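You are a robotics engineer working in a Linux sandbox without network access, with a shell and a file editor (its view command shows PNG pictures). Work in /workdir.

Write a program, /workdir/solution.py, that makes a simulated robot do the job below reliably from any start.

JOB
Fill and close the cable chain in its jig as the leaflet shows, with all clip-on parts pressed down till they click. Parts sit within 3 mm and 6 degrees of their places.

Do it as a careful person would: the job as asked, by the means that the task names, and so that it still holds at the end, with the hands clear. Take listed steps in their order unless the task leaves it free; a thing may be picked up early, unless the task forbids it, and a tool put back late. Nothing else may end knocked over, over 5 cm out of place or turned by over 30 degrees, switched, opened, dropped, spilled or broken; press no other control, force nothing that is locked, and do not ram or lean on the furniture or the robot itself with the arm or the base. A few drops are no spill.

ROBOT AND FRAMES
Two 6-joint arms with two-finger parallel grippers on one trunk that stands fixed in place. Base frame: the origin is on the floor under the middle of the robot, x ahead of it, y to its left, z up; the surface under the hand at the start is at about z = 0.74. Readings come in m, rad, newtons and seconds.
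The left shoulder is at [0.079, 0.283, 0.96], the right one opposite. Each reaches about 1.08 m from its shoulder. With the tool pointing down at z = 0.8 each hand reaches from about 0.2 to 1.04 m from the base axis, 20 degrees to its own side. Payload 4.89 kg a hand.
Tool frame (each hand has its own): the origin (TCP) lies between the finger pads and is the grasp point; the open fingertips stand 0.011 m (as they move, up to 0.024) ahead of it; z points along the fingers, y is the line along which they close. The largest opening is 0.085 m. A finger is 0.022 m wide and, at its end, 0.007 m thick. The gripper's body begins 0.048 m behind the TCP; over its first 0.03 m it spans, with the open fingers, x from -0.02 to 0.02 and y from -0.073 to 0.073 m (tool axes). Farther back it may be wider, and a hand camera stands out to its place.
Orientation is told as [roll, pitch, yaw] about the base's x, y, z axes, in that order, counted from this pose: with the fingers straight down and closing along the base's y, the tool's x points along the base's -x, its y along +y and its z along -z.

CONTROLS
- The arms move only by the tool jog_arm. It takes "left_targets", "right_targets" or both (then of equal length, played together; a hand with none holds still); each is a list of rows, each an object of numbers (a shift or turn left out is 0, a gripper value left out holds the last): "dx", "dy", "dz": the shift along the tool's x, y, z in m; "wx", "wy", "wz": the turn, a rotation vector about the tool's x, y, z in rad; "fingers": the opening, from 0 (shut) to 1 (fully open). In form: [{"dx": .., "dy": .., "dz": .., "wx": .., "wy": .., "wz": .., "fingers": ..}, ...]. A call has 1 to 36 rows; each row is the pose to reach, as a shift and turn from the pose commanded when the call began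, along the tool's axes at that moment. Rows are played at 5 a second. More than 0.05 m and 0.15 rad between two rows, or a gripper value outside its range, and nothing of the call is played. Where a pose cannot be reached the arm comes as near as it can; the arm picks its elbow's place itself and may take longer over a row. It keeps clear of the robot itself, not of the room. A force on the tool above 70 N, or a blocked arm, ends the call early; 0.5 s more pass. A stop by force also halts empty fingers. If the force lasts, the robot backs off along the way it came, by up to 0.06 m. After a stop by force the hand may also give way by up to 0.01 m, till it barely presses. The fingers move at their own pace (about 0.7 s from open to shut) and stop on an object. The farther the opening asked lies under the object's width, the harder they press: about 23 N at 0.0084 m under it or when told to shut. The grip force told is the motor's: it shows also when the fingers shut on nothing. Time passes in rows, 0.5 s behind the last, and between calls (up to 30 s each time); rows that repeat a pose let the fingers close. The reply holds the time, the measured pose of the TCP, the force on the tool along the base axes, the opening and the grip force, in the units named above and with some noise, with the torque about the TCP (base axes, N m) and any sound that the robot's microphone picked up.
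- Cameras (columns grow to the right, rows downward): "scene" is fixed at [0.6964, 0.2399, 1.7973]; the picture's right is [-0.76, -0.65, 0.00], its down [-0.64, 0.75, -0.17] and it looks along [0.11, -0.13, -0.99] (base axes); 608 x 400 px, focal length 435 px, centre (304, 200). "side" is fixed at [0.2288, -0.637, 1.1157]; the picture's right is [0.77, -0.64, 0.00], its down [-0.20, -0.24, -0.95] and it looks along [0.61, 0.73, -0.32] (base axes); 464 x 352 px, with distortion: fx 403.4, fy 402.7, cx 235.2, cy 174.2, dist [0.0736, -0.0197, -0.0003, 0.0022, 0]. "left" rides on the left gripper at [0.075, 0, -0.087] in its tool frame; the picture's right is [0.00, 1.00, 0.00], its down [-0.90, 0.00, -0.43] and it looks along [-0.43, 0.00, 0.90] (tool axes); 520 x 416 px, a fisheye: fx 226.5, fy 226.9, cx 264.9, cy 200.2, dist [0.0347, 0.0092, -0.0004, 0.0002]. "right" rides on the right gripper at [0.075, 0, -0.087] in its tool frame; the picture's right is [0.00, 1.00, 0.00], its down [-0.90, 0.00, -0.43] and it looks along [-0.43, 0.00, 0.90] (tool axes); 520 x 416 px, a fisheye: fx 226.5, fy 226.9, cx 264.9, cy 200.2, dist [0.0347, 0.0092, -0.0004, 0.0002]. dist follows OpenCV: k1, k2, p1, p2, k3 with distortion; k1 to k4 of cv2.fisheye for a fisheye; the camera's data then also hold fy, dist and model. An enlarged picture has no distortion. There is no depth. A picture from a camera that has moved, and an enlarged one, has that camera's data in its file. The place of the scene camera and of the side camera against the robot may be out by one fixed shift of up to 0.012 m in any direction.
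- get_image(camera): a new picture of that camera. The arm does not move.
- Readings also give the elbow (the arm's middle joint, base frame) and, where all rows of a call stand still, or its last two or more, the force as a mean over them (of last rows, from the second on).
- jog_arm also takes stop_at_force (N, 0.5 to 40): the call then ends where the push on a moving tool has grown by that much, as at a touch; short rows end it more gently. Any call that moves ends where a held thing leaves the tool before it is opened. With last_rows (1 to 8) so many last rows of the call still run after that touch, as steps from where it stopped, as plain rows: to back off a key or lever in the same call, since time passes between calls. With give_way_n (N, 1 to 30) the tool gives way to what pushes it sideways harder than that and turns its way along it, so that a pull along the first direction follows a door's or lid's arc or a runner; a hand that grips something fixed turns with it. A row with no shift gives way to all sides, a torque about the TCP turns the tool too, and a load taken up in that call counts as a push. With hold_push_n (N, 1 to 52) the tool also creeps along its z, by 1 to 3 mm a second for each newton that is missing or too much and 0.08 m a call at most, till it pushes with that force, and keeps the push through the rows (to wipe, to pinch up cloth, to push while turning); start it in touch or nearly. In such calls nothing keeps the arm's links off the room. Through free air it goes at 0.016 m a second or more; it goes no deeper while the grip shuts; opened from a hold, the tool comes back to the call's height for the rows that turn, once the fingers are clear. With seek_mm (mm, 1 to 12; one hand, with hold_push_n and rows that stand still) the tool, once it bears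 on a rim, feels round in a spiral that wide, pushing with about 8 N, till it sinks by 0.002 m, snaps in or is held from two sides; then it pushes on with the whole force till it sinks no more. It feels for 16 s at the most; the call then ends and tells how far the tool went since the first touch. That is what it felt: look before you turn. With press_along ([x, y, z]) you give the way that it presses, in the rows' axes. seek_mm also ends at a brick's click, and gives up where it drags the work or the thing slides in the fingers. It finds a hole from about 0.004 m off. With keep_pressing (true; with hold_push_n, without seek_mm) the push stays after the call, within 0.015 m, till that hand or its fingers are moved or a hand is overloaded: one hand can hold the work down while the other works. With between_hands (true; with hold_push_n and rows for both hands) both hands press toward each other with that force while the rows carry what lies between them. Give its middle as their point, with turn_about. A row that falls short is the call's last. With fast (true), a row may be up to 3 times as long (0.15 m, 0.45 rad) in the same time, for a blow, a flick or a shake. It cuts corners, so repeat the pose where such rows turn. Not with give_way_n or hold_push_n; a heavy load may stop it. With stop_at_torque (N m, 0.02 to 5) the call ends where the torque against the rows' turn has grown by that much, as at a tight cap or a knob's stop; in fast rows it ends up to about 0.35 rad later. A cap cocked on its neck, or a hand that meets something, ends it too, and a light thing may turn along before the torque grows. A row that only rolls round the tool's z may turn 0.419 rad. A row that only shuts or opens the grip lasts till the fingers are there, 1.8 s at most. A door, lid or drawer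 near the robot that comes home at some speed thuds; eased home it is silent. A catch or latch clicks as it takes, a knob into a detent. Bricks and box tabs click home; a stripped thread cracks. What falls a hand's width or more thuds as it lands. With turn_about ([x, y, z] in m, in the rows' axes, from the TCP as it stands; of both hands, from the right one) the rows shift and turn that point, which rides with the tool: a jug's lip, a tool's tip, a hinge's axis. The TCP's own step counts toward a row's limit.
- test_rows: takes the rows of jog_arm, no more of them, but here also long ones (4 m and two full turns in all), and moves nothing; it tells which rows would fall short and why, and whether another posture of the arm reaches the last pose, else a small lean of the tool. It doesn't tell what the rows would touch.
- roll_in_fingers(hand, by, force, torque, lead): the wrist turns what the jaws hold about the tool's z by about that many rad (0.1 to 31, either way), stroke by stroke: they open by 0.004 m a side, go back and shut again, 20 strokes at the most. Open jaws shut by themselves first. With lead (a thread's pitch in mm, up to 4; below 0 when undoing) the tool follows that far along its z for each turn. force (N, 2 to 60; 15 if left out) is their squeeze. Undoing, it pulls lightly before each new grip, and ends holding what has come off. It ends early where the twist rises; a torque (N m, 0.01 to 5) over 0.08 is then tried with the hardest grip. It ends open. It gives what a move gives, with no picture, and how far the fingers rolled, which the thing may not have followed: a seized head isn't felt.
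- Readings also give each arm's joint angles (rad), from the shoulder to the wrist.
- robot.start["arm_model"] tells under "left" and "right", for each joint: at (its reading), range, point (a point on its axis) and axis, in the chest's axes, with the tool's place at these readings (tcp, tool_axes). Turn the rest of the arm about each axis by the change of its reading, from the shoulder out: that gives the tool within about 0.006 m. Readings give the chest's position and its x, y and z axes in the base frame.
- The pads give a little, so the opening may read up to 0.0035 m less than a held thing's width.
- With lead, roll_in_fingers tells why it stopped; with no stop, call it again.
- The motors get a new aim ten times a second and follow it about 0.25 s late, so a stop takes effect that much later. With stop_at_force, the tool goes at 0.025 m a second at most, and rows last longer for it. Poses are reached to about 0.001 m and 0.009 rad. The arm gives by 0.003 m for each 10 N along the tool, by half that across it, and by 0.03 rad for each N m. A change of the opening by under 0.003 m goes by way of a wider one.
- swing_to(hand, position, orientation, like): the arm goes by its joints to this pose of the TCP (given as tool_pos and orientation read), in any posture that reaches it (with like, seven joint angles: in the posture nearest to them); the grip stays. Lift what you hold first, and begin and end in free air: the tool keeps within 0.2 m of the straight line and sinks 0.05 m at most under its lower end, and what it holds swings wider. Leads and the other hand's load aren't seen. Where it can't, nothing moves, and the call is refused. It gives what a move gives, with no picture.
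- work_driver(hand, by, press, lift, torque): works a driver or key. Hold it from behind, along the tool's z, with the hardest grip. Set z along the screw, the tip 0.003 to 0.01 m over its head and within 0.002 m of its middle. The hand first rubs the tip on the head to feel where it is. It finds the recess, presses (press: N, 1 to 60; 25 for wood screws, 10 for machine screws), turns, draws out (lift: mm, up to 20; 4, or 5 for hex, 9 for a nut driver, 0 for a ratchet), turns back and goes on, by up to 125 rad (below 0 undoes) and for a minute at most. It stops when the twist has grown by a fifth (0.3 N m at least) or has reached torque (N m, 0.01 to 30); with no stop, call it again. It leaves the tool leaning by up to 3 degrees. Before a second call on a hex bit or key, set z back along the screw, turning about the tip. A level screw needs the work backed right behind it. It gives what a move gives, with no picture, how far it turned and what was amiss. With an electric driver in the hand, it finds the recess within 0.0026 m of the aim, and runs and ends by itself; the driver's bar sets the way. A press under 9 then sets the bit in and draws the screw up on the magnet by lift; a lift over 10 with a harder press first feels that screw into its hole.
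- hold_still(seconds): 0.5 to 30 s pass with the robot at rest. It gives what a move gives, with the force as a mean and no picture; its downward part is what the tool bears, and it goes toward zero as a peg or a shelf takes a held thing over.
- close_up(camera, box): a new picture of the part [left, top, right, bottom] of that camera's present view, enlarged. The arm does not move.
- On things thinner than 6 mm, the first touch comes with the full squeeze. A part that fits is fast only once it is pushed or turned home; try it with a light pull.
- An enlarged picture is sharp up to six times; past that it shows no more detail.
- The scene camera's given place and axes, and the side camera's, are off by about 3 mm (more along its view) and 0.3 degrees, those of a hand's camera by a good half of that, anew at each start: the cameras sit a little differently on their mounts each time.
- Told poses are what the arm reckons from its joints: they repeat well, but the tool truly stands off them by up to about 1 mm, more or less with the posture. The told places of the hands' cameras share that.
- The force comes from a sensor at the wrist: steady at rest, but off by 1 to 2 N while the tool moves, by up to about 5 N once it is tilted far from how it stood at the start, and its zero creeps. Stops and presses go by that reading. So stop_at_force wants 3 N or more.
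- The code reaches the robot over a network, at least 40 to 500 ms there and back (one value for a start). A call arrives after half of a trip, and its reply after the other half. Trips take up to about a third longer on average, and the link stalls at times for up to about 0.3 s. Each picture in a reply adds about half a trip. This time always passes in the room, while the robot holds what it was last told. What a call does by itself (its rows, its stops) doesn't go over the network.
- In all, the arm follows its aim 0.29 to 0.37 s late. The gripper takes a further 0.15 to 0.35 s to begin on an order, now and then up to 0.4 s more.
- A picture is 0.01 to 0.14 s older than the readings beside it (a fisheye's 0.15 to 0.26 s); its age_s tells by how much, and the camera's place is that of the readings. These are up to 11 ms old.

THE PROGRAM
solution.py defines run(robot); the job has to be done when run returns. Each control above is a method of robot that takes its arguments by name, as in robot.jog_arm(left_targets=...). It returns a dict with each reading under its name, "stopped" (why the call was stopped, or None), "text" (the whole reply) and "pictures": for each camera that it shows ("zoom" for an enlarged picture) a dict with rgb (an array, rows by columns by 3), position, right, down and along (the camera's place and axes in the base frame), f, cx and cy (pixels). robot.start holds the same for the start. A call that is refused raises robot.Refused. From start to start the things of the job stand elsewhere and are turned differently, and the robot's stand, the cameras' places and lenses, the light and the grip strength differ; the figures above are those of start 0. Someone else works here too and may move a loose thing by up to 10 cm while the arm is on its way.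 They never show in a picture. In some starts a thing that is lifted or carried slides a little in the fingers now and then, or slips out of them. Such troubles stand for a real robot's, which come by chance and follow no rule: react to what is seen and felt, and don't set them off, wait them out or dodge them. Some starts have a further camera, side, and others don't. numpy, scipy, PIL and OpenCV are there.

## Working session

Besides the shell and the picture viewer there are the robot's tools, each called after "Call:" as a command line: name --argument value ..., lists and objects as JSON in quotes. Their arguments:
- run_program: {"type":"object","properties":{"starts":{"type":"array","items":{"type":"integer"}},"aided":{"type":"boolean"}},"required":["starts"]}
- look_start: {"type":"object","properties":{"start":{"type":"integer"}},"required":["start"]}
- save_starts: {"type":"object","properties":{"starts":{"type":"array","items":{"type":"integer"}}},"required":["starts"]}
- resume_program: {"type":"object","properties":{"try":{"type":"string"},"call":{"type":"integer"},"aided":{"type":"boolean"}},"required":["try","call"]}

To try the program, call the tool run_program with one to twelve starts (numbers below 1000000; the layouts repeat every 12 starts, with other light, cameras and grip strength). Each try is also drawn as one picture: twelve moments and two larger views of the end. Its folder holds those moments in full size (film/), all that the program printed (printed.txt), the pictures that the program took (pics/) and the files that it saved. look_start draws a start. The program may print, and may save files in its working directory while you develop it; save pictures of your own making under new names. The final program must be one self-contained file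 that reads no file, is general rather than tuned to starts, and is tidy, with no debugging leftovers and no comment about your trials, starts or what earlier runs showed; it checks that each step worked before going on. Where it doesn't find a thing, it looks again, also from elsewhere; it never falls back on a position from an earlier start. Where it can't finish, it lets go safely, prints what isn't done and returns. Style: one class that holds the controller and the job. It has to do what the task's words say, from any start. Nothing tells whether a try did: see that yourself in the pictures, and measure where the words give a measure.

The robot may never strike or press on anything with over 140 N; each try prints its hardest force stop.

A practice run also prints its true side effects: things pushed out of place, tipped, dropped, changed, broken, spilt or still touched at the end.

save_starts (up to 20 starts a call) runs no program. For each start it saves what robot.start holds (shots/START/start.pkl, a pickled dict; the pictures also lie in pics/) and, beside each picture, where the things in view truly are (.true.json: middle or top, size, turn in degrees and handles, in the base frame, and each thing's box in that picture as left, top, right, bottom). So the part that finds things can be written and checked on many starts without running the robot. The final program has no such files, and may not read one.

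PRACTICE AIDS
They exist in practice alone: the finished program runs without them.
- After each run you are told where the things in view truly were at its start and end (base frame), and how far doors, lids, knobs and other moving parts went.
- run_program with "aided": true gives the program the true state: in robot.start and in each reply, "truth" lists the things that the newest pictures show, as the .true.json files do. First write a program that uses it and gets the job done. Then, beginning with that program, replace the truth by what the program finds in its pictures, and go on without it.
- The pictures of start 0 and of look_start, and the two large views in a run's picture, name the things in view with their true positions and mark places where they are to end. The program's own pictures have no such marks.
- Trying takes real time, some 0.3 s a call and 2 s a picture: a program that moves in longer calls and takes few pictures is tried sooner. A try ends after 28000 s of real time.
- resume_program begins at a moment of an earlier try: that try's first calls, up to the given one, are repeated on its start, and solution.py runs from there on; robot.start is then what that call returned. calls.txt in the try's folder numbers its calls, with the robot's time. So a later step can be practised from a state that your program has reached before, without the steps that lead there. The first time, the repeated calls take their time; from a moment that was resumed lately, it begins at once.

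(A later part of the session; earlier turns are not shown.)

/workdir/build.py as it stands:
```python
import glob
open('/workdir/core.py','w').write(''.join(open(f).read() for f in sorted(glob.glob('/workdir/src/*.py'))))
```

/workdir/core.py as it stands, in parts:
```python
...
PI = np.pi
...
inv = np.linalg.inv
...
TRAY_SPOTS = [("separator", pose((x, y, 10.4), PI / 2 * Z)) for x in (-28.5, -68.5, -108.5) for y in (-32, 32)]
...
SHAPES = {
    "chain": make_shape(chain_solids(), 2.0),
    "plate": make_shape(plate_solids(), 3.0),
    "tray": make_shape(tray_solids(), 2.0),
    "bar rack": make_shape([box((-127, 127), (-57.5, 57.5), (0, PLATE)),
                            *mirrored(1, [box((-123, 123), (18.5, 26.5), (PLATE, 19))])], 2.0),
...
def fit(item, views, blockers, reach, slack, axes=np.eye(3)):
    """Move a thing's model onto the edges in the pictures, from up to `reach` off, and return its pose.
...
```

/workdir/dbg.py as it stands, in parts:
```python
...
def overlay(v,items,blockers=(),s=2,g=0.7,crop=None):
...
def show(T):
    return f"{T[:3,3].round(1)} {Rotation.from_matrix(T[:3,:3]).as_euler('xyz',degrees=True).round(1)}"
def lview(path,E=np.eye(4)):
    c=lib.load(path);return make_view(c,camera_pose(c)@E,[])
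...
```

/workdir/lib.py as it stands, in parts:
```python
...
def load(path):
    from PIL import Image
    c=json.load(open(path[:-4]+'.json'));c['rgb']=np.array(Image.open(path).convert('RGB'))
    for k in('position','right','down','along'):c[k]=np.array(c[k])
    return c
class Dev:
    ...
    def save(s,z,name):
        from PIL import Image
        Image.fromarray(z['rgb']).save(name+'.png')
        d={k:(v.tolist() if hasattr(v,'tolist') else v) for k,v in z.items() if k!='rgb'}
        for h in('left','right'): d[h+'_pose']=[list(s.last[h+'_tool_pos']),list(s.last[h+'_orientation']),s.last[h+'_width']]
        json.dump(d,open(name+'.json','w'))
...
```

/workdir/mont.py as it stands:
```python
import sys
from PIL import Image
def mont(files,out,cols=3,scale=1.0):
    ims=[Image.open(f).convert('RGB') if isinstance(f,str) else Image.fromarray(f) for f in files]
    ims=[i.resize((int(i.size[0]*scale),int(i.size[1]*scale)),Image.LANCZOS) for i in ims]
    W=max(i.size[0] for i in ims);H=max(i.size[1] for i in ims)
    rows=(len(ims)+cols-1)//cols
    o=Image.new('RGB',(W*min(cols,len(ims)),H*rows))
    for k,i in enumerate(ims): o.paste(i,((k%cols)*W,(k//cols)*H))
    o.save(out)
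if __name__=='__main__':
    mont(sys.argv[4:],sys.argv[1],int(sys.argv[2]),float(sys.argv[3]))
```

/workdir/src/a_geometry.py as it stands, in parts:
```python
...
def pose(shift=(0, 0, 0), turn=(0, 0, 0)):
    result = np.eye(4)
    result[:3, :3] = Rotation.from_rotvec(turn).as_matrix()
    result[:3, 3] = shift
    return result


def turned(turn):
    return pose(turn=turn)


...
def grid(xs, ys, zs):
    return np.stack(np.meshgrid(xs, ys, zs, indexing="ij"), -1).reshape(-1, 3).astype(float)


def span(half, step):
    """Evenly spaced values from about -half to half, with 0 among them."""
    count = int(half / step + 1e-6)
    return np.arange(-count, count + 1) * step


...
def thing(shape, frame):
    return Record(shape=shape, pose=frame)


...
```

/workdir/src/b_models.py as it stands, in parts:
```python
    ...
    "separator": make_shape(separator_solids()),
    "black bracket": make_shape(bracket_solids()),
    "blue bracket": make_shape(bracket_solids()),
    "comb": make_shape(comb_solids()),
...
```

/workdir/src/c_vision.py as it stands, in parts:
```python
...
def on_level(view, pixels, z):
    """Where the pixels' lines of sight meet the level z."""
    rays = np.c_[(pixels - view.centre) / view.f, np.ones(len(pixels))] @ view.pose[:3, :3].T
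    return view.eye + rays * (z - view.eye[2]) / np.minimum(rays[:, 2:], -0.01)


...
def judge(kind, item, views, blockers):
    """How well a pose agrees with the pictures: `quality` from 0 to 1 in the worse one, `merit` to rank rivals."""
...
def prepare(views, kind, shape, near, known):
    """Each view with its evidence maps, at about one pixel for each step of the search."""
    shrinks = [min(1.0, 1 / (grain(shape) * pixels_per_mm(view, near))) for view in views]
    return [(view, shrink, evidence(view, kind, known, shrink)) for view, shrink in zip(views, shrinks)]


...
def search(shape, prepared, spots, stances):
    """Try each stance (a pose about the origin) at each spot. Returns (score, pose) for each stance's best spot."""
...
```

```bash
cd /workdir && cat lib.py kin.py dbg.py; cat solution.py
```

```text
import numpy as np, cv2, json, pickle
from scipy.spatial.transform import Rotation as Rot
DOWN=np.diag([-1.,1,-1])
def rpy2R(o): return Rot.from_euler('xyz',o).as_matrix()@DOWN
def R2rpy(R): return Rot.from_matrix(R@DOWN).as_euler('xyz')
def Rz(a): return Rot.from_euler('z',a).as_matrix()
def project(c,P):
    P=np.asarray(P,float)-np.asarray(c['position'])
    x,y,z=P@np.asarray(c['right']),P@np.asarray(c['down']),P@np.asarray(c['along'])
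    f=c['f'];fy=c.get('fy',f)
    m=c.get('model')
    if m=='fisheye':
        r=np.hypot(x,y)+1e-12;t=np.arctan2(r,z);k=c['dist']
        td=t*(1+k[0]*t**2+k[1]*t**4+k[2]*t**6+k[3]*t**8)
        a,b=td*x/r,td*y/r
    else:
        a,b=x/z,y/z
        if m=='radial':
            k1,k2,p1,p2,k3=c['dist'];r2=a*a+b*b;s=1+k1*r2+k2*r2**2+k3*r2**3
            a,b=a*s+2*p1*a*b+p2*(r2+2*a*a),b*s+p1*(r2+2*b*b)+2*p2*a*b
    return np.stack([f*a+c['cx'],fy*b+c['cy']],-1)
def ray(c,uv):
    uv=np.asarray(uv,float);f=c['f'];fy=c.get('fy',f)
    a,b=(uv[...,0]-c['cx'])/f,(uv[...,1]-c['cy'])/fy
    z=np.ones_like(a)
    if c.get('model')=='fisheye':
        td=np.hypot(a,b)+1e-12;t=td.copy();k=c['dist']
        for _ in range(10): t=td/(1+k[0]*t**2+k[1]*t**4+k[2]*t**6+k[3]*t**8)
        a,b,z=np.sin(t)*a/td,np.sin(t)*b/td,np.cos(t)
    return a[...,None]*np.asarray(c['right'])+b[...,None]*np.asarray(c['down'])+z[...,None]*np.asarray(c['along'])
def onz(c,uv,z):
    d=ray(c,uv);p=np.asarray(c['position'])
    return p+d*((z-p[2])/d[...,2])[...,None]
def load(path):
    from PIL import Image
    c=json.load(open(path[:-4]+'.json'));c['rgb']=np.array(Image.open(path).convert('RGB'))
    for k in('position','right','down','along'):c[k]=np.array(c[k])
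    return c
class Dev:
    def __init__(s,robot):
        s.r=robot;s.last=dict(robot.start);s.cams=dict(robot.start['pictures']);s.n=0
    def pose(s,h): return np.array(s.last[h+'_tool_pos']),rpy2R(s.last[h+'_orientation'])
    def upd(s,r):
        s.last.update(r);s.cams.update(r.get('pictures') or {});return r
    def jog(s,h,rows,**kw): return s.upd(s.r.jog_arm(**{h+'_targets':rows},**kw))
    def move(s,h,p,R=None,w=None,step=0.045,hold=0,**kw):
        while True:
            p0,R0=s.pose(h)
            if R is None:R=R0
            d=R0.T@(np.array(p)-p0);rv=Rot.from_matrix(R0.T@R).as_rotvec()
            n=int(max(1,np.ceil(np.linalg.norm(d)/step),np.ceil(np.linalg.norm(rv)/0.14)))
            rows=[]
            for i in range(1,min(n,36-hold)+1):
                row=dict(zip(('dx','dy','dz','wx','wy','wz'),map(float,np.r_[d,rv]*i/n)))
                if w is not None:row['fingers']=float(w/0.085)
                rows.append(row)
            r=s.jog(h,rows+[rows[-1]]*hold,**kw)
            if n<=36-hold or r['stopped']:return r
    def grip(s,h,w): return s.jog(h,[{'fingers':float(w/0.085)}])
    def cam(s,h):
        c=dict(s.r.start['pictures'][h]) if h in s.r.start['pictures'] else dict(s.cams[h])
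        p,R=s.pose(h)
        c.update(position=p+R@[0.075,0,-0.087],right=R@[0,1,0],down=R@[-0.9026,0,-0.4305],along=R@[-0.4305,0,0.9026])
        return c
    def zoom(s,h,P,half,name=None):
        c=s.cam(h) if h in('left','right') else s.cams[h]
        u,v=project(c,P);H,W=c['rgb'].shape[:2]
        r=s.r.close_up(camera=h,box=[int(round(x)) for x in(max(0,u-half),max(0,v-half*H/W),min(W,u+half),min(H,v+half*H/W))])
        z=r['pictures']['zoom']
        if name: s.save(z,name)
        return z
    def save(s,z,name):
        from PIL import Image
        Image.fromarray(z['rgb']).save(name+'.png')
        d={k:(v.tolist() if hasattr(v,'tolist') else v) for k,v in z.items() if k!='rgb'}
        for h in('left','right'): d[h+'_pose']=[list(s.last[h+'_tool_pos']),list(s.last[h+'_orientation']),s.last[h+'_width']]
        json.dump(d,open(name+'.json','w'))
    def say(s,h,tag=''):
        l=s.last
        extra=[x for x in l['text'].split('\n') if not x.startswith(('left_','right_','chest','t:'))]
        print(tag,'t',l['t'],l[h+'_tool_pos'],l[h+'_orientation'],'F',l[h+'_ft_force'],'M',l[h+'_moment'],'w',l[h+'_width'],l[h+'_finger_force'],l['stopped'],extra)
    def camto(s,h,target,dist,yaw,pitch):
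        """pitch: camera axis from vertical"""
        R=Rz(yaw)@Rot.from_euler('y',-(pitch-0.445)).as_matrix()@DOWN
        al=R@[-0.4305,0,0.9026]
        p=np.array(target)-al*dist-R@[0.075,0,-0.087]
        return s.move(h,p,R,hold=2)
def tri(obs):
    A=np.zeros((3,3));B=np.zeros(3)
    for c,uv in obs:
        d=ray(c,np.array(uv,float));d/=np.linalg.norm(d);M=np.eye(3)-np.outer(d,d);A+=M;B+=M@c['position']
    return np.linalg.solve(A,B)
def rect(c,O,ex,ey,xr,yr,s,g=0.6,grid=10):
    """plane picture; mm ranges; y up"""
    xs=np.arange(xr[0],xr[1],1/s);ys=np.arange(yr[1],yr[0],-1/s)
    u,v=np.meshgrid(xs,ys)
    uv=(project(c,np.array(O)+(u[...,None]*np.array(ex)+v[...,None]*np.array(ey))/1000)-0.5).astype(np.float32)
    im=cv2.remap(c['rgb'],uv[...,0],uv[...,1],cv2.INTER_CUBIC)
    im=(255*(im/255.)**g).astype(np.uint8)
    if grid:
        for x in range(int(np.ceil(xr[0]/grid))*grid,xr[1],grid):
            px=int(round((x-xr[0])*s));cv2.putText(im,str(x),(px-8,12),0,0.36,(255,0,0),1)
            for y in range(int(np.ceil(yr[0]/grid))*grid,yr[1],grid):
                py=int(round((yr[1]-y)*s));cv2.drawMarker(im,(px,py),(255,0,0),0,5,1);cv2.putText(im,str(y),(0,py+4),0,0.36,(255,0,0),1)
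    return im
def _say(s,h,tag=''):
    l=s.last
    extra=[x for x in l['text'].split('\n') if not x.startswith(('left_','right_','chest','t:')) and 'joints allow' not in x]
    print(tag,l[h+'_tool_pos'],l[h+'_orientation'],'F',l[h+'_ft_force'],'w',l[h+'_width'],l[h+'_finger_force'],l['stopped'] or '',extra or '')
Dev.say=_say
def _fine(s,h,p,R,n=3,log=False):
    s.move(h,p,R)
    for i in range(n):
        p0,R0=s.pose(h);e=(p0-p)*1000;a=Rot.from_matrix(R0@R.T).as_rotvec()*1000
        if log:print('   err',e.round(1),a.round(0))
        if np.abs(e).max()<0.25 and np.abs(a).max()<3:break
        s.move(h,p,R)
Dev.fine=_fine
from lib import *
def rod(a,t):
    K=np.array([[0,-a[2],a[1]],[a[2],0,-a[0]],[-a[1],a[0],0]]);return np.eye(3)+np.sin(t)*K+(1-np.cos(t))*K@K
class Arm:
    def __init__(s,start,h):
        m=start['arm_model'][h];C=np.array(start['chest axes']).T;c=np.array(start['chest position'])
        s.at=np.array(m['at']);s.rng=np.array(m['range']);s.pt=np.array(m['point'])@C.T+c;s.ax=np.array(m['axis'])@C.T
        s.tcp=C@m['tcp']+c;s.R=C@np.array(m['tool_axes']).T
    def fk(s,q):
        R=np.eye(3);t=np.zeros(3);P=[];A=[]
        for p,a,d in zip(s.pt,s.ax,q-s.at):
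            P.append(R@p+t);A.append(R@a);r=rod(a,d);t=t+R@(p-r@p);R=R@r
        return R@s.tcp+t,R@s.R,np.array(P),np.array(A)
    def ik(s,p,R,q=None):
        q=s.at.copy() if q is None else q.copy()
        for i in range(100):
            p0,R0,P,A=s.fk(q)
            e=np.r_[p-p0,0.3*Rot.from_matrix(R@R0.T).as_rotvec()]
            if np.linalg.norm(e)<1e-4:return q
            J=np.r_[np.cross(A,p0-P).T,0.3*A.T]
            dq=J.T@np.linalg.solve(J@J.T+1e-4*np.eye(6),e);dq*=min(1,0.3/np.abs(dq).max())
            q=np.clip(q+dq,s.rng[:,0],s.rng[:,1])
if __name__=='__main__':
    for i in range(12):
        st=pickle.load(open(f'shots/{i}/start.pkl','rb'))
        T=json.load(open(f'shots/{i}/pics/000_scene.true.json'))['things']
        print(i,st['chest position'],st['chest axes'][0],st['left_tool_pos'],st['right_tool_pos'],st['pictures']['scene']['position'],st['pictures']['scene']['f'],st['pictures']['left']['f'],list(st['pictures']))
        print('   ',[(t['name'][:5],*t['centre'],t['yaw']) for t in T if 'cable' in t['name'] or 'brack' in t['name']],[(*t['centre'],t['yaw']) for t in T if 'comb' in t['name']][:1], [(t['name'],t['tilt']) for t in T if t['tilt']])
    st=pickle.load(open(f'shots/0/start.pkl','rb'))
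    a=Arm(st,'left')
    for tilt in(0,0.2,0.4):
      for z in(0.76,0.86):
        out=[]
        for y in np.arange(-0.4,0.71,0.1):
            x=0.5;q=None
            while (q:=a.ik(np.array([x,y,z]),Rot.from_euler('y',-tilt).as_matrix()@DOWN,q)) is not None:x+=0.005
            out.append(f'{y:.1f}:{x-.005:.3f}')
        print(tilt,z,*out)
import sys; sys.path.insert(0,'/workdir')
from core import *
import lib, json, pickle, time
from mont import mont
np.set_printoptions(precision=2,suppress=True,linewidth=170)
def overlay(v,items,blockers=(),s=2,g=0.7,crop=None):
    im=cv2.resize((255*(np.clip(v.rgb,0,255)/255)**g).astype(np.uint8),None,fx=s,fy=s,interpolation=cv2.INTER_CUBIC)
    allp=[]
    for it in items:
        e=seen_edges(v,it,[b for b in blockers if b is not it]);allp.append(e.pixels)
        for p,o in zip((e.pixels+0.5)*s-0.5,e.outline):
            cv2.circle(im,tuple(int(x) for x in np.round(p*8)),6,(255,0,0) if o else (0,255,255),-1,cv2.LINE_AA,3)
    if crop:
        p=(allp[0]+.5)*s
        if len(p)==0:p=np.array([[0,0],im.shape[1::-1]])
        c=(p.min(0)+p.max(0))/2;r=np.ptp(p,axis=0).max()*0.6+10
        im=cv2.resize(cv2.getRectSubPix(im,(int(2*r),int(2*r)),tuple(map(float,c))),(crop,crop),interpolation=cv2.INTER_AREA if 2*r>crop else cv2.INTER_CUBIC)
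    return im
def show(T):
    return f"{T[:3,3].round(1)} {Rotation.from_matrix(T[:3,:3]).as_euler('xyz',degrees=True).round(1)}"
def lview(path,E=np.eye(4)):
    c=lib.load(path);return make_view(c,camera_pose(c)@E,[])
def tool(c,h):
    T=pose(1000*np.array(c[h+'_pose'][0]));T[:3,:3]=lib.rpy2R(c[h+'_pose'][1]);return T
import sys; sys.path.insert(0,'/workdir')
from lib import *
import time
def run(robot):
    sys.stdout=open('log.txt','w',buffering=1)
    t0=time.time()
    d=Dev(robot);up=np.array([0,0,0.001])
    T0=robot.start['truth']
    cab=[t for t in T0 if 'green' in t['name']][0]['centre']
    for h,s in(('left',1),('right',-1)):
        d.move(h,[0.45,s*0.55,1.0],DOWN,hold=2)
        d.zoom(h,d.pose(h)[0],110,'fing_'+h)
    d.save(d.upd(robot.get_image(camera='scene'))['pictures']['scene'],'scene')
    d.zoom('scene',[1.13,cab[1]-0.1,0.79],60,'leaf')
    d.zoom('scene',[0.87,cab[1],0.75],130,'jig')
    def look():
        return d.upd(robot.get_image(camera='scene'))['truth']
    known=look()
    def changes(tag):
        for t in d.last['truth']:
            k=min([k for k in known if k['name']==t['name']] or [None],key=lambda k:k and np.linalg.norm(np.subtract(k['centre'],t['centre'])))
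            if t['centre'][2]<0.79 and (k is None or np.linalg.norm(np.subtract(k['centre'],t['centre']))>0.004):
                print('  CHANGED',tag,d.last['t'],t['name'],t['centre'],t['yaw'],t['tilt'],'nearest',k and k['centre']);known.append(t)
    def rel(h,name):
        p,R=d.pose(h)
        c=[t for t in d.last['truth'] if t['name']==name]
        if not c:return 'none'
        t=min(c,key=lambda t:np.linalg.norm(t['centre']-p))
        ex=[x for x in d.last['text'].split('\n') if not x.startswith(('left_','right_','chest','t:')) and 'joints allow' not in x]
        return f"{d.last['t']} {(R.T@(t['centre']-p)*1000).round(0)} t{t['tilt']} w{d.last[h+'_width']*1000:.1f} {ex or ''}"
    items=[t for t in T0 if t['name']=='separator'][:4]+[t for t in T0 if 'bracket' in t['name']]+[t for t in T0 if t['name']=='crossbar' and t['centre'][0]<0.9 and t['tilt']==0]
    for t in items:
        c=np.array(t['centre']);h='left' if c[1]>0 else 'right';yaw=t['yaw']
        if t['name']=='separator':p=c*[1,1,0]+[0,0,0.797];w=0.016
        elif t['name']=='crossbar':p=c+23*up;w=0.03;yaw+=90
        else:p=c*[1,1,0]+Rz(np.radians(yaw))@[0.025,-0.0435,0.74+.0365-.012+.024];w=0.02
        yaw=(yaw+90)%180-90;R=Rz(np.radians(yaw))@DOWN
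        print(t['name'],t['centre'])
        for z in(130,60,20,0):
            d.move(h,p+z*up,R,w=w);changes(z)
        d.grip(h,0);changes('grip');out=[rel(h,t['name'])]
        for q in(p+70*up,p+70*up+[0,-0.15*np.sign(c[1]),0],p+70*up,p+20*up,p+1*up):
            d.move(h,q,R);out.append(rel(h,t['name']));changes('carry')
        print('  ',' | '.join(out))
        d.grip(h,w);d.move(h,p+100*up,R);d.move(h,[0.5,0.45*np.sign(c[1]),1.0],DOWN)
    look();changes('end')
    print(time.time()-t0)
```

View /workdir/runs/007_start0/scene.png

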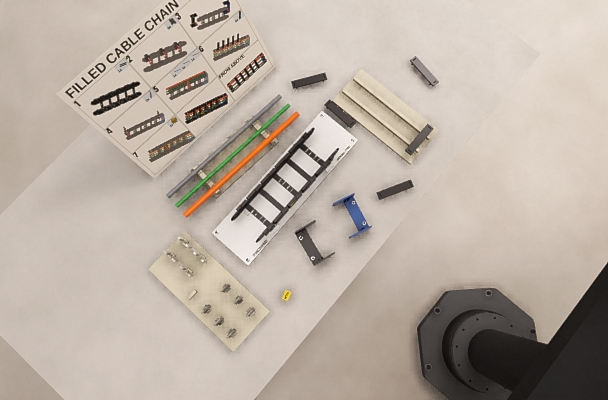

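```bash
cd /workdir && cat mont.py view.py && python -c "
import pickle,numpy as np
st=pickle.load(open('shots/0/start.pkl','rb'))
print(st['arm_model'])
print(st.keys())
" && cat runs/007_start0/jig.json && python view.py 3 0.9 0.9 0 runs/007_start{0,1,2,3,4,5,6,7,8,9,10,11}/jig.png
```

```text
import sys
from PIL import Image
def mont(files,out,cols=3,scale=1.0):
    ims=[Image.open(f).convert('RGB') if isinstance(f,str) else Image.fromarray(f) for f in files]
    ims=[i.resize((int(i.size[0]*scale),int(i.size[1]*scale)),Image.LANCZOS) for i in ims]
    W=max(i.size[0] for i in ims);H=max(i.size[1] for i in ims)
    rows=(len(ims)+cols-1)//cols
    o=Image.new('RGB',(W*min(cols,len(ims)),H*rows))
    for k,i in enumerate(ims): o.paste(i,((k%cols)*W,(k//cols)*H))
    o.save(out)
if __name__=='__main__':
    mont(sys.argv[4:],sys.argv[1],int(sys.argv[2]),float(sys.argv[3]))
import sys
from lib import *
from mont import mont
from PIL import Image
# usage: view.py cols scale gamma rot files
cols,scale,g,rot=int(sys.argv[1]),float(sys.argv[2]),float(sys.argv[3]),int(sys.argv[4])
ims=[np.ascontiguousarray(np.rot90((255*(np.array(Image.open(f).convert('RGB'))/255.)**g).astype(np.uint8),rot)) for f in sys.argv[5:]]
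mont(ims,'pics/a.png',cols,scale)
{'left': {'at': [-0.13614, 0.08046, 0.0, 1.77325, 1.85406, 1.5708, -0.13648], 'range': [[-2.96706, 2.96706], [-1.65806, 1.95477], [0.0, 0.0], [0.03491, 2.86234], [-1.15192, 4.76475], [-2.96706, 2.96706], [-3.05433, 3.05433]], 'point': [[0.06, 0.42, 0.0], [0.0787, 0.2833, 0.0], [0.0787, 0.2833, 0.0], [0.0948, 0.4177, 0.4236], [0.4677, 0.4688, 0.3141], [0.485, 0.343, 0.3141], [0.5841, 0.3566, 0.2142]], 'axis': [[0.0, 0.0, -1.0], [-0.1358, 0.9907, 0.0], [0.0, 0.0, 0.0], [-0.1358, 0.9907, 0.0], [0.1358, -0.9907, 0.0], [0.9907, 0.1358, 0.0002], [-0.0002, -0.0001, 1.0]], 'slides': [False, False, False, False, False, False, False], 'tcp': [0.5841, 0.3566, 0.0721], 'tool_axes': [[-1.0, 0.0002, -0.0002], [0.0002, 1.0, 0.0001], [0.0002, 0.0001, -1.0]]}, 'right': {'at': [0.1775, 0.20176, 0.0, 1.56451, 1.76627, 1.57062, 0.17767], 'range': [[-2.96706, 2.96706], [-1.65806, 1.95477], [0.0, 0.0], [0.03491, 2.86234], [-1.15192, 4.76475], [-2.96706, 2.96706], [-3.05433, 3.05433]], 'point': [[0.06, -0.42, 0.0], [0.0356, -0.2842, 0.0], [0.0356, -0.2842, 0.0], [0.1426, -0.3981, 0.4164], [0.5211, -0.3302, 0.3402], [0.4987, -0.2052, 0.3402], [0.5971, -0.1875, 0.2402]], 'axis': [[0.0, 0.0, 1.0], [-0.1765, 0.9843, 0.0], [0.0, 0.0, 0.0], [-0.1765, 0.9843, 0.0], [0.1765, -0.9843, 0.0], [-0.9843, -0.1765, 0.0], [0.0, 0.0001, -1.0]], 'slides': [False, False, False, False, False, False, False], 'tcp': [0.5971, -0.1875, 0.0982], 'tool_axes': [[-1.0, 0.0003, 0.0], [0.0003, 1.0, 0.0001], [0.0, 0.0001, -1.0]]}}
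dict_keys(['stopped', 'text', 't', 'left_tool_pos', 'left_orientation', 'left_ft_force', 'left_moment', 'left_width', 'left_finger_force', 'left_joint angles', 'left_elbow', 'right_tool_pos', 'right_orientation', 'right_ft_force', 'right_moment', 'right_width', 'right_finger_force', 'right_joint angles', 'right_elbow', 'chest position', 'chest axes', 'pictures', 'arm_model'])
{"position": [0.6964, 0.2399, 1.7973], "right": [-0.7578, -0.6525, 0.0], "down": [-0.6427, 0.7465, -0.1721], "along": [0.1123, -0.1304, -0.9851], "f": 1018.2, "cx": 357.8, "cy": 215.2, "age_s": 0.036, "left_pose": [[0.45, 0.5498, 1.0], [0.0, 0.0, 0.0], 0.0851], "right_pose": [[0.4497, -0.55, 0.9998], [0.0, 0.0, 0.0], 0.0851]}
```

View /workdir/pics/a.png

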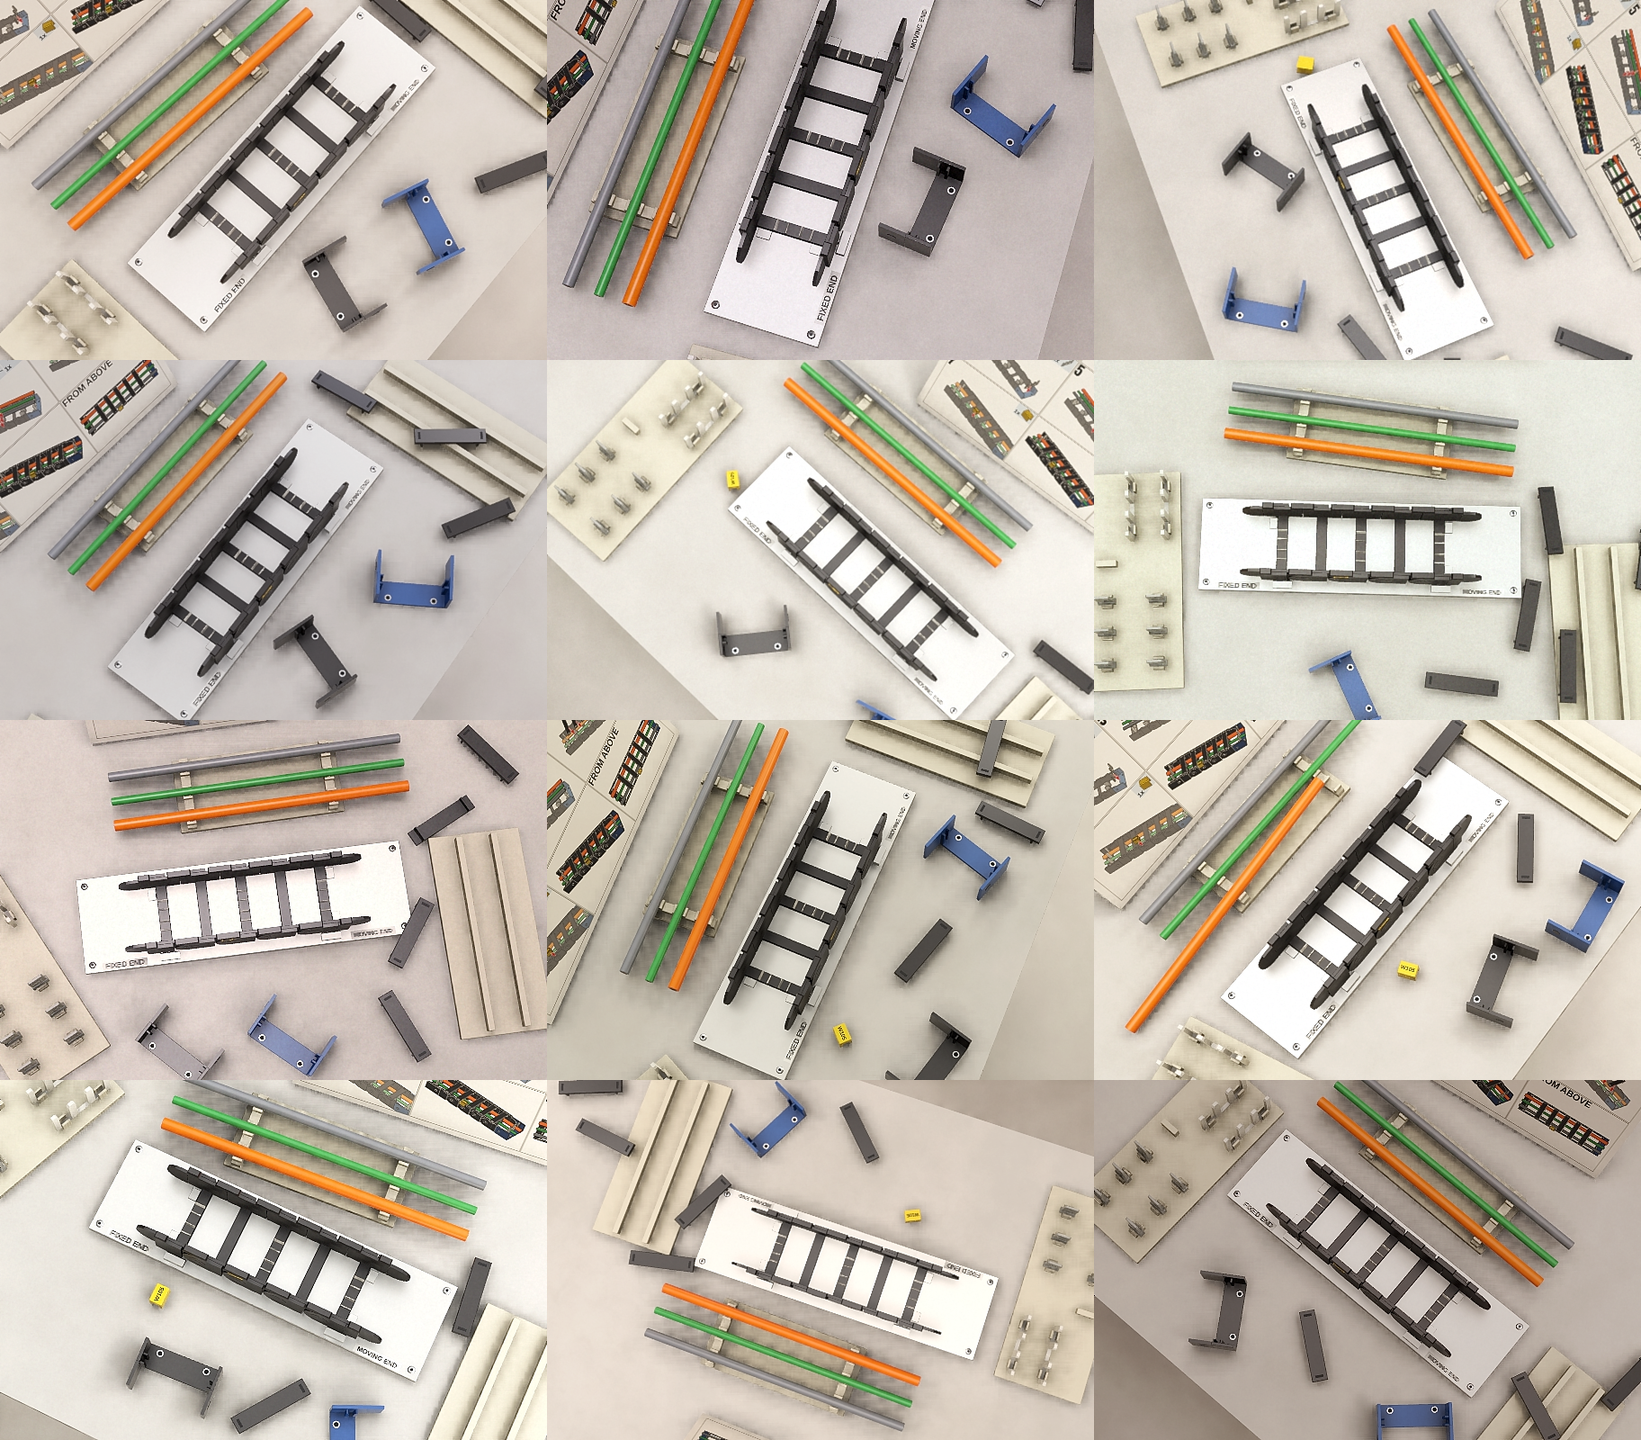

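```bash
cd /workdir && python -c "
import json
for t in json.load(open('shots/0/pics/000_scene.true.json'))['things']: print(t)
" | cut -c1-220; python view.py 5 0.6 0.8 0 runs/005_start0/{t0,t1,t4,t5,m0,m1,m2,c0,c1,s0,s1,s2,x0,x1,x2,x3}.png runs/004_start0/v{7,8,9}.png
```

```text
{'name': 'strain relief comb', 'centre': [0.933, 0.405, 0.766], 'size': [0.005, 0.082, 0.036], 'yaw': -91.0, 'tilt': 0, 'foot_top_z': [0.748, 0.784], 'box': [164, 251, 194, 277]}
{'name': 'strain relief comb', 'centre': [0.932, 0.361, 0.766], 'size': [0.005, 0.082, 0.036], 'yaw': -91.0, 'tilt': 0, 'foot_top_z': [0.748, 0.784], 'box': [178, 237, 207, 263]}
{'name': 'orange cable length', 'centre': [0.984, 0.13, 0.763], 'size': [0.372, 0.014, 0.014], 'yaw': -96.0, 'tilt': 0, 'foot_top_z': [0.756, 0.77], 'box': [183, 111, 300, 218]}
{'name': 'green cable length', 'centre': [1.016, 0.126, 0.761], 'size': [0.372, 0.01, 0.01], 'yaw': -96.0, 'tilt': 0, 'foot_top_z': [0.756, 0.766], 'box': [175, 103, 291, 208]}
{'name': 'grey cable length', 'centre': [1.048, 0.123, 0.762], 'size': [0.372, 0.012, 0.012], 'yaw': -96.0, 'tilt': 0, 'foot_top_z': [0.756, 0.768], 'box': [166, 94, 282, 198]}
{'name': 'separator', 'centre': [0.736, 0.442, 0.768], 'size': [0.022, 0.008, 0.035], 'yaw': -91.0, 'tilt': 0, 'foot_top_z': [0.75, 0.785], 'box': [226, 328, 237, 339]}
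{'name': 'separator', 'centre': [0.734, 0.378, 0.768], 'size': [0.022, 0.008, 0.035], 'yaw': -91.0, 'tilt': 0, 'foot_top_z': [0.75, 0.785], 'box': [246, 307, 256, 317]}
{'name': 'separator', 'centre': [0.776, 0.441, 0.768], 'size': [0.022, 0.008, 0.035], 'yaw': -91.0, 'tilt': 0, 'foot_top_z': [0.75, 0.785], 'box': [213, 316, 224, 326]}
{'name': 'separator', 'centre': [0.774, 0.377, 0.768], 'size': [0.022, 0.008, 0.035], 'yaw': -91.0, 'tilt': 0, 'foot_top_z': [0.75, 0.785], 'box': [233, 295, 243, 305]}
{'name': 'separator', 'centre': [0.816, 0.44, 0.768], 'size': [0.022, 0.008, 0.035], 'yaw': -91.0, 'tilt': 0, 'foot_top_z': [0.75, 0.785], 'box': [201, 304, 212, 314]}
{'name': 'separator', 'centre': [0.814, 0.376, 0.768], 'size': [0.022, 0.008, 0.035], 'yaw': -91.0, 'tilt': 0, 'foot_top_z': [0.75, 0.785], 'box': [220, 283, 231, 293]}
{'name': 'black end bracket', 'centre': [0.726, 0.162, 0.758], 'size': [0.056, 0.091, 0.037], 'yaw': -108.0, 'tilt': 0, 'foot_top_z': [0.74, 0.777], 'box': [295, 220, 335, 266]}
{'name': 'blue end bracket', 'centre': [0.701, 0.054, 0.758], 'size': [0.056, 0.091, 0.037], 'yaw': -113.0, 'tilt': 0, 'foot_top_z': [0.74, 0.777], 'box': [332, 193, 372, 239]}
{'name': 'crossbar', 'centre': [0.696, -0.2, 0.758], 'size': [0.02, 0.091, 0.012], 'yaw': 0.0, 'tilt': 0, 'foot_top_z': [0.752, 0.764], 'box': [405, 124, 434, 156]}
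{'name': 'crossbar', 'centre': [1.006, -0.145, 0.746], 'size': [0.02, 0.091, 0.012], 'yaw': 146.0, 'tilt': 0, 'foot_top_z': [0.74, 0.752], 'box': [291, 72, 328, 89]}
{'name': 'crossbar', 'centre': [0.889, -0.128, 0.746], 'size': [0.02, 0.091, 0.012], 'yaw': 88.0, 'tilt': 0, 'foot_top_z': [0.74, 0.752], 'box': [324, 99, 356, 128]}
```

View /workdir/pics/a.png

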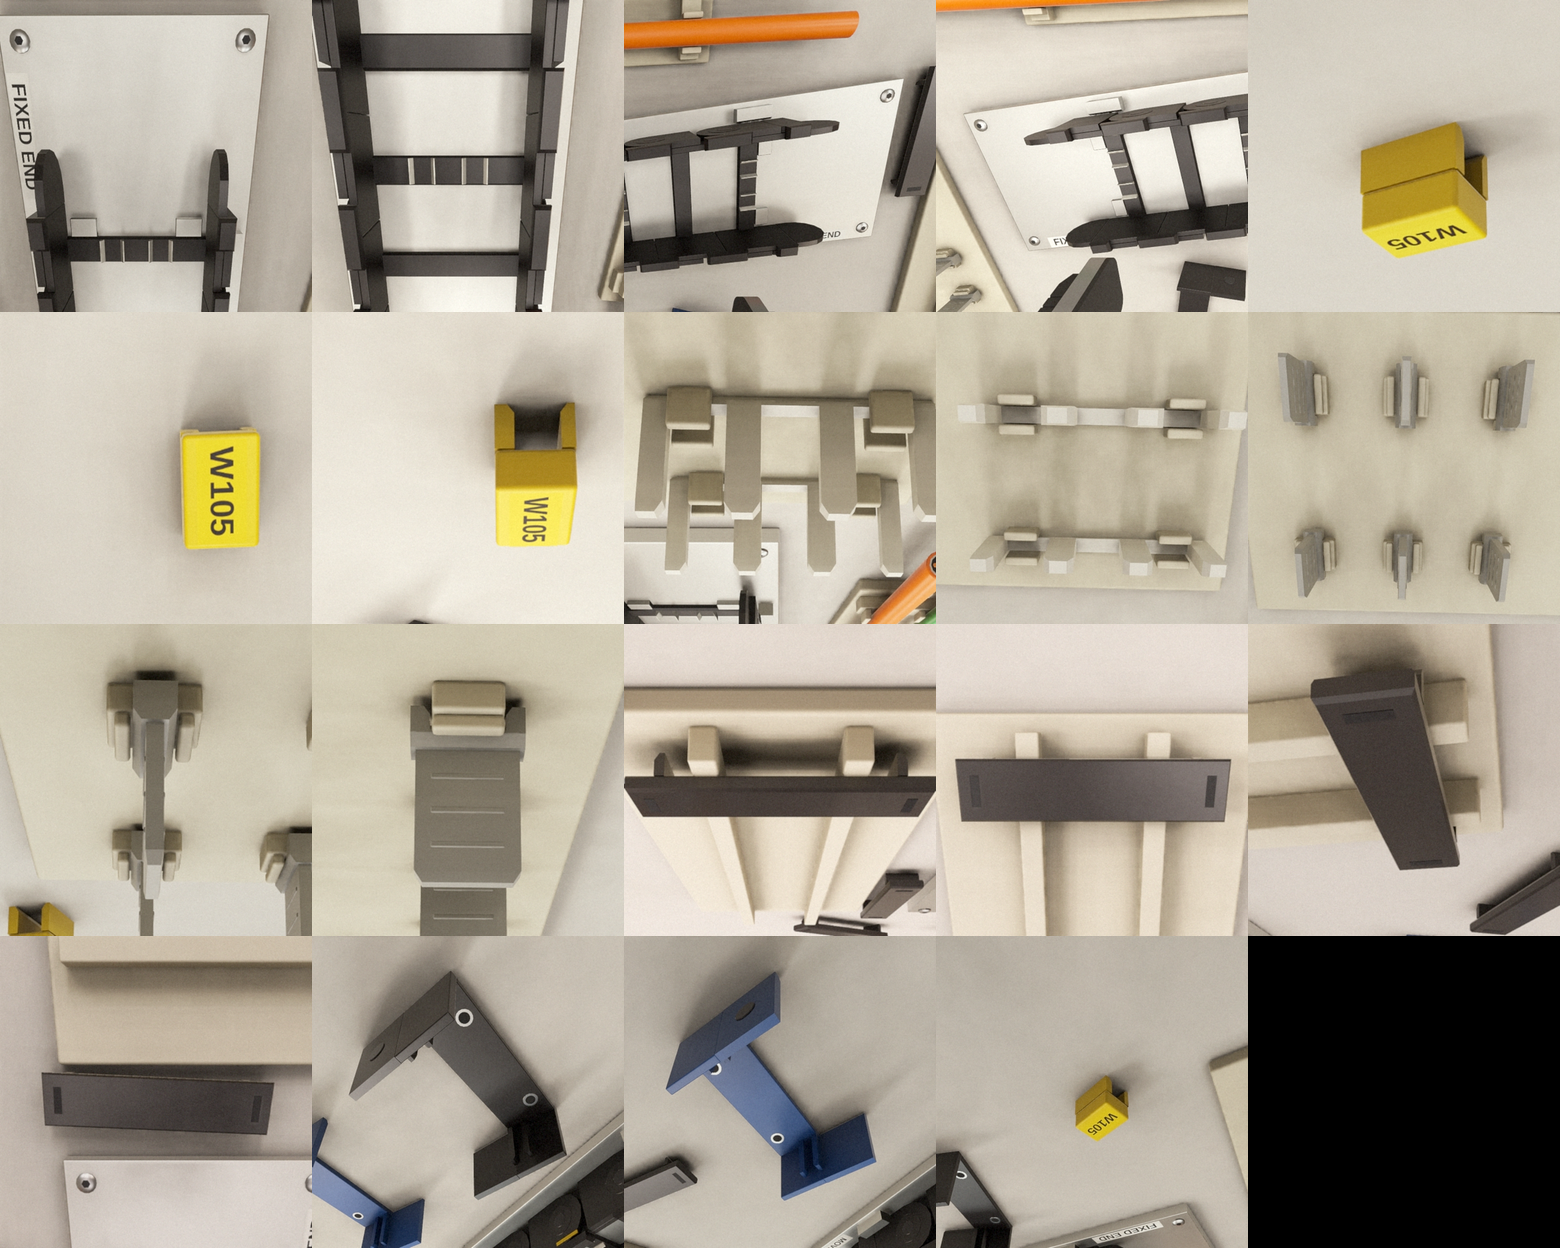

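```bash
cd /workdir && python build.py && cat > t.py <<'E'
from dbg import *
E=np.load('E0.npy')
V={n:lview(f'runs/005_start0/{n}.png',E if n[0]!='x' else np.eye(4)) for n in 'm0 m1 m2 c0 c1 s0 s1 s2 x0 x1 x2 x3'.split()}
for n in('v7','v8','v9'):V[n]=lview(f'runs/004_start0/{n}.png',E)
d=np.radians
tray=thing(SHAPES['tray'],pose((843,407,740),d(-1.4)*Z))
def parts(): return [thing(SHAPES[k],tray.pose@s) for k,s in TRAY_SPOTS]
vs=[V[n] for n in('c0','c1','s0','s1','s2')]
t=time.time();tray.pose=fit(tray,vs,parts(),4,[4,4,1,.002,.002,.02]);print('tray',show(tray.pose),judge('tray',tray,vs,parts()).quality,time.time()-t)
P=parts();ims=[]
for (k,s),p in zip(TRAY_SPOTS,P):
    b=[tray]+[q for q in P if q is not p]
    p.pose=fit(p,vs,b,2,[2,2,2,.05,.05,.05]);j=judge(k,p,vs,b);print(k,show(inv(tray.pose)@p.pose),round(j.quality,2),round(j.merit))
for v in vs: ims.append(overlay(v,[tray]+P,[tray]+P,1))
def one(k,T,names,b=[]):
    it=thing(SHAPES[k],T);vs=[V[n] for n in names]
    it.pose=fit(it,vs,b,4,[4,4,2 if len(vs)>1 else .5,.02,.02,.1]);j=judge(k,it,vs,b);print(k,show(it.pose),round(j.quality,2),round(j.merit))
    for v in vs[:2]: ims.append(overlay(v,[it]+b,[it]+b,2,crop=520))
    return it
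one('black bracket',pose((726,162,740),d(-108)*Z),['v7'])
one('black bracket',pose((726,162,740),d(72)*Z),['v7'])
one('blue bracket',pose((701,54,740),d(-113)*Z),['v8'])
c=on_level(V['m1'],np.array([[365.,295]]),759)[0];c[2]=740
vs=[V[n] for n in('m0','m1','m2')]
t=time.time()
r=search(SHAPES['marker'],prepare(vs,'marker',SHAPES['marker'],c,[]),c+grid(span(15,.8),span(15,.8),[0]),[turned(a*Z) for a in np.arange(0,PI,.1)]);print(time.time()-t,r[0][0],show(r[0][1]))
one('marker',r[0][1],['m0','m2','m1'])
rack=thing(SHAPES['bar rack'],pose((799,-200,740)))
one('crossbar',pose((696,-200,752)),['x0','x2','x1'],[rack])
mont(ims,'pics/a.png',4,0.85)
E
python t.py
```

```text
tray [843.6 407.5 738. ] [-0.   0.  -1.2] 0.6005890569805001 0.11052608489990234
separator [-28.4 -32.5  10.9] [-0.5  0.1 89.3] 0.86 40
separator [-28.   31.9  11. ] [-0.4  0.1 89.6] 0.88 39
separator [-68.7 -32.1  10.8] [ 0.1 -0.4 89.3] 0.75 55
separator [-68.1  32.2  10.9] [-0.1 -0.8 89.9] 0.76 63
separator [-109.1  -32.    10.6] [ 0.6  0.2 90.1] 0.83 62
separator [-108.4   32.2   11.7] [-0.1 -0.4 90.7] 0.52 131
comb [ 89.4 -45.    9.6] [-0.4  1.1 89.8] 0.78 269
comb [89.3 -0.6  9.2] [ 0.2 -0.1 89.6] 0.86 273
black bracket [725.8 161.6 740.4] [   0.2   -1.4 -108.5] 0.62 -8
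black bracket [726.1 162.5 740.3] [-0.1 -0.2 71.4] 0.82 335
blue bracket [701.   54.9 740.4] [   0.3    0.1 -112.9] 0.83 307
0.0711362361907959 0.82478034 [696.9 297.3 740. ] [  0.    0.  108.9]
marker [696.7 296.8 739.2] [ -0.3  -0.2 108. ] 0.79 162
crossbar [ 694.8 -200.5  751.5] [ 0.2  0.  -0.1] 0.42 375
```

View /workdir/pics/a.png

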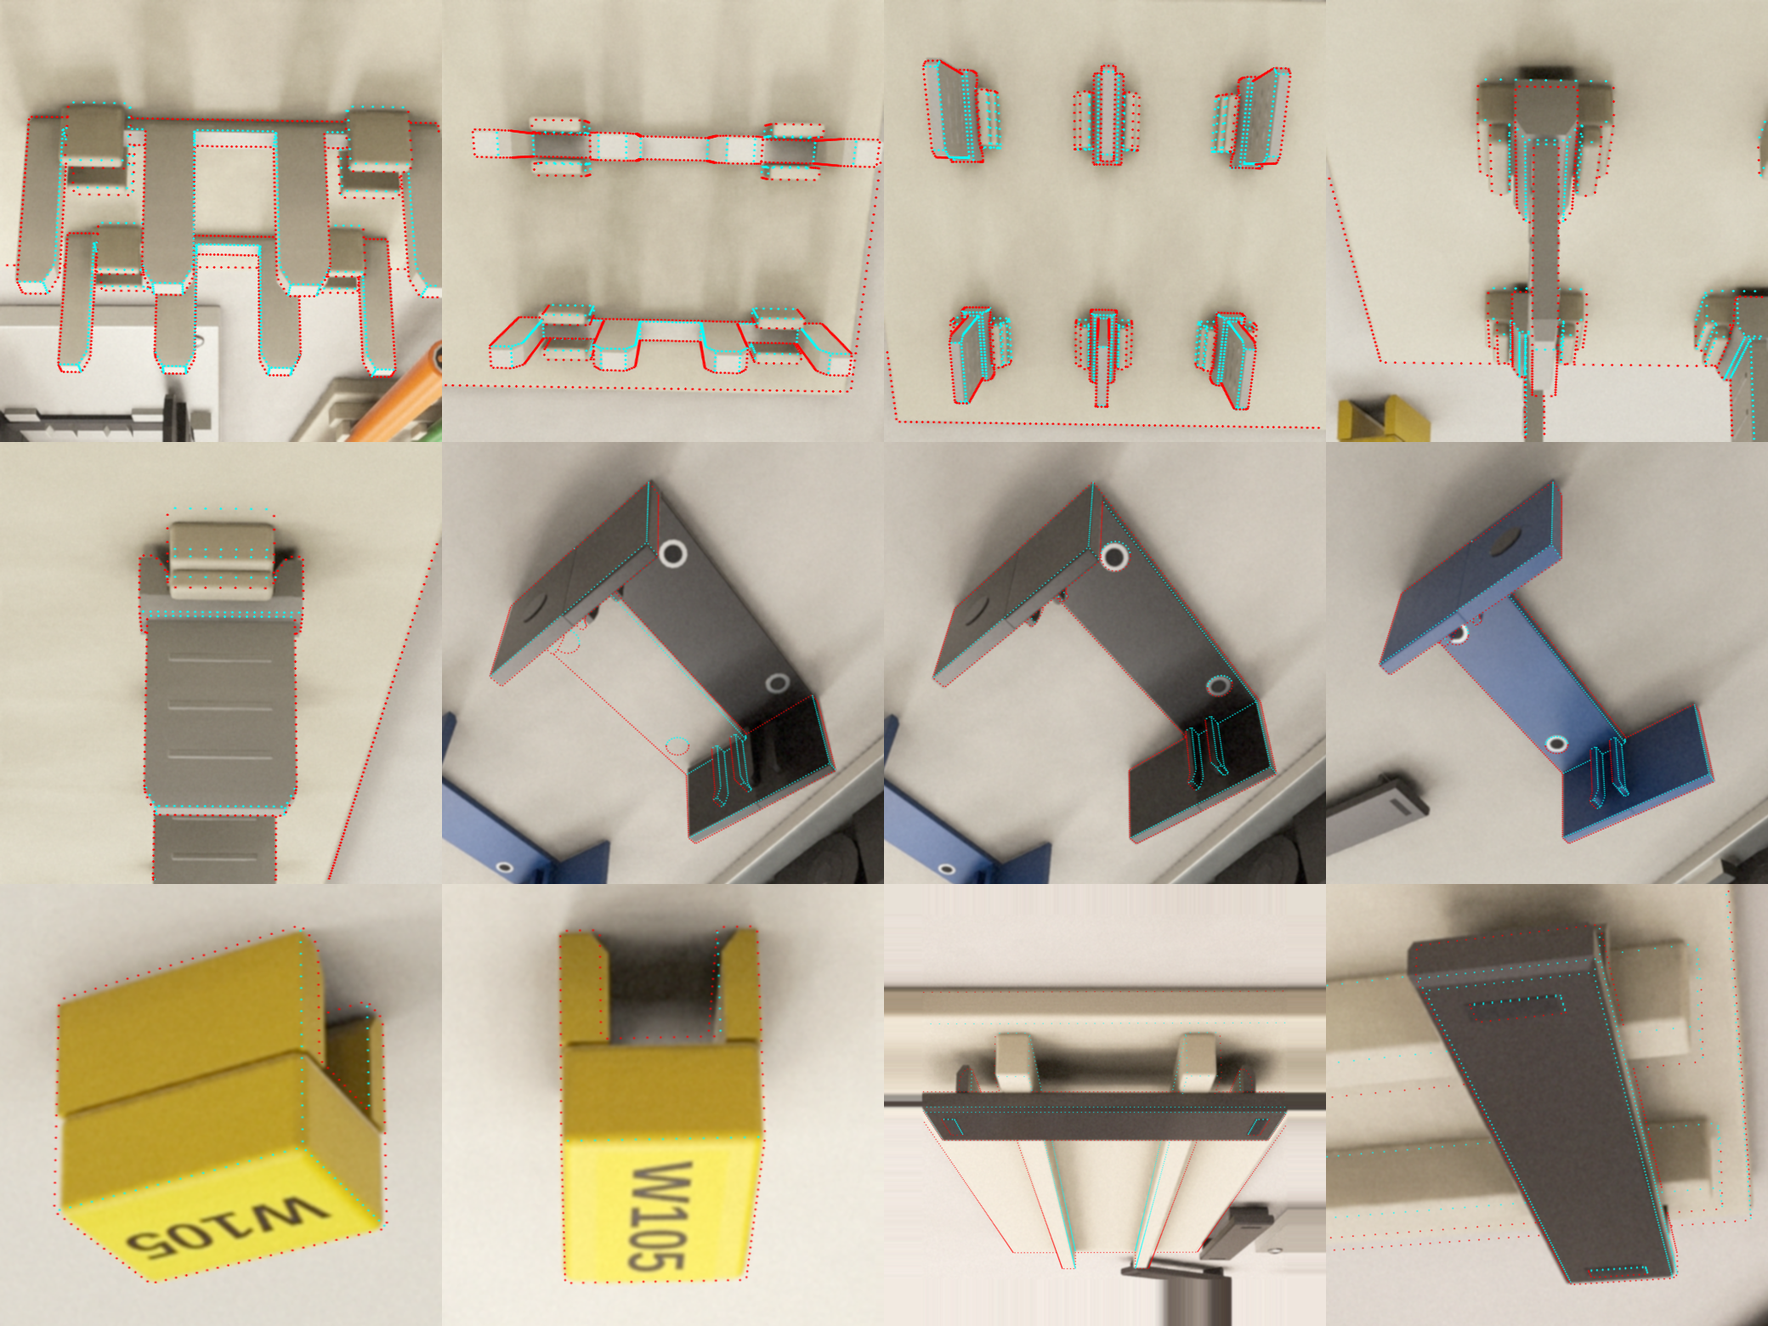

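```bash
cd /workdir && python view.py 4 0.72 1 0 runs/007_start{0,1,2,3,4,5,6,7,8,9,10,11}/scene.png && cp pics/a.png pics/b.png && python view.py 8 0.42 1 0 shots/{0,1,2,3,4,5,6,7,8,9,10,11}/pics/000_{left,right}.png && python -c "
from mont import mont
mont(['pics/b.png','pics/a.png'],'pics/c.png',1,1)
from PIL import Image
i=Image.open('pics/c.png');i.crop((0,0,i.size[0],864+525)).save('pics/c.png')"; ls runs/00[1-4]*/*.png | head -40
```

```text
runs/002_start0/film.png
runs/003_start0/film.png
runs/003_start0/leaf.png
runs/003_start0/leafz.png
runs/003_start0/leafz2.png
runs/004_start0/film.png
runs/004_start0/panel1.png
runs/004_start0/panel2.png
runs/004_start0/panel3.png
runs/004_start0/panel4.png
runs/004_start0/panel5.png
runs/004_start0/panel6.png
runs/004_start0/panel7.png
runs/004_start0/panel8.png
runs/004_start0/panel9.png
runs/004_start0/v0.png
runs/004_start0/v1.png
runs/004_start0/v2.png
runs/004_start0/v3.png
runs/004_start0/v4.png
runs/004_start0/v5.png
runs/004_start0/v6.png
runs/004_start0/v7.png
runs/004_start0/v8.png
runs/004_start0/v9.png
```

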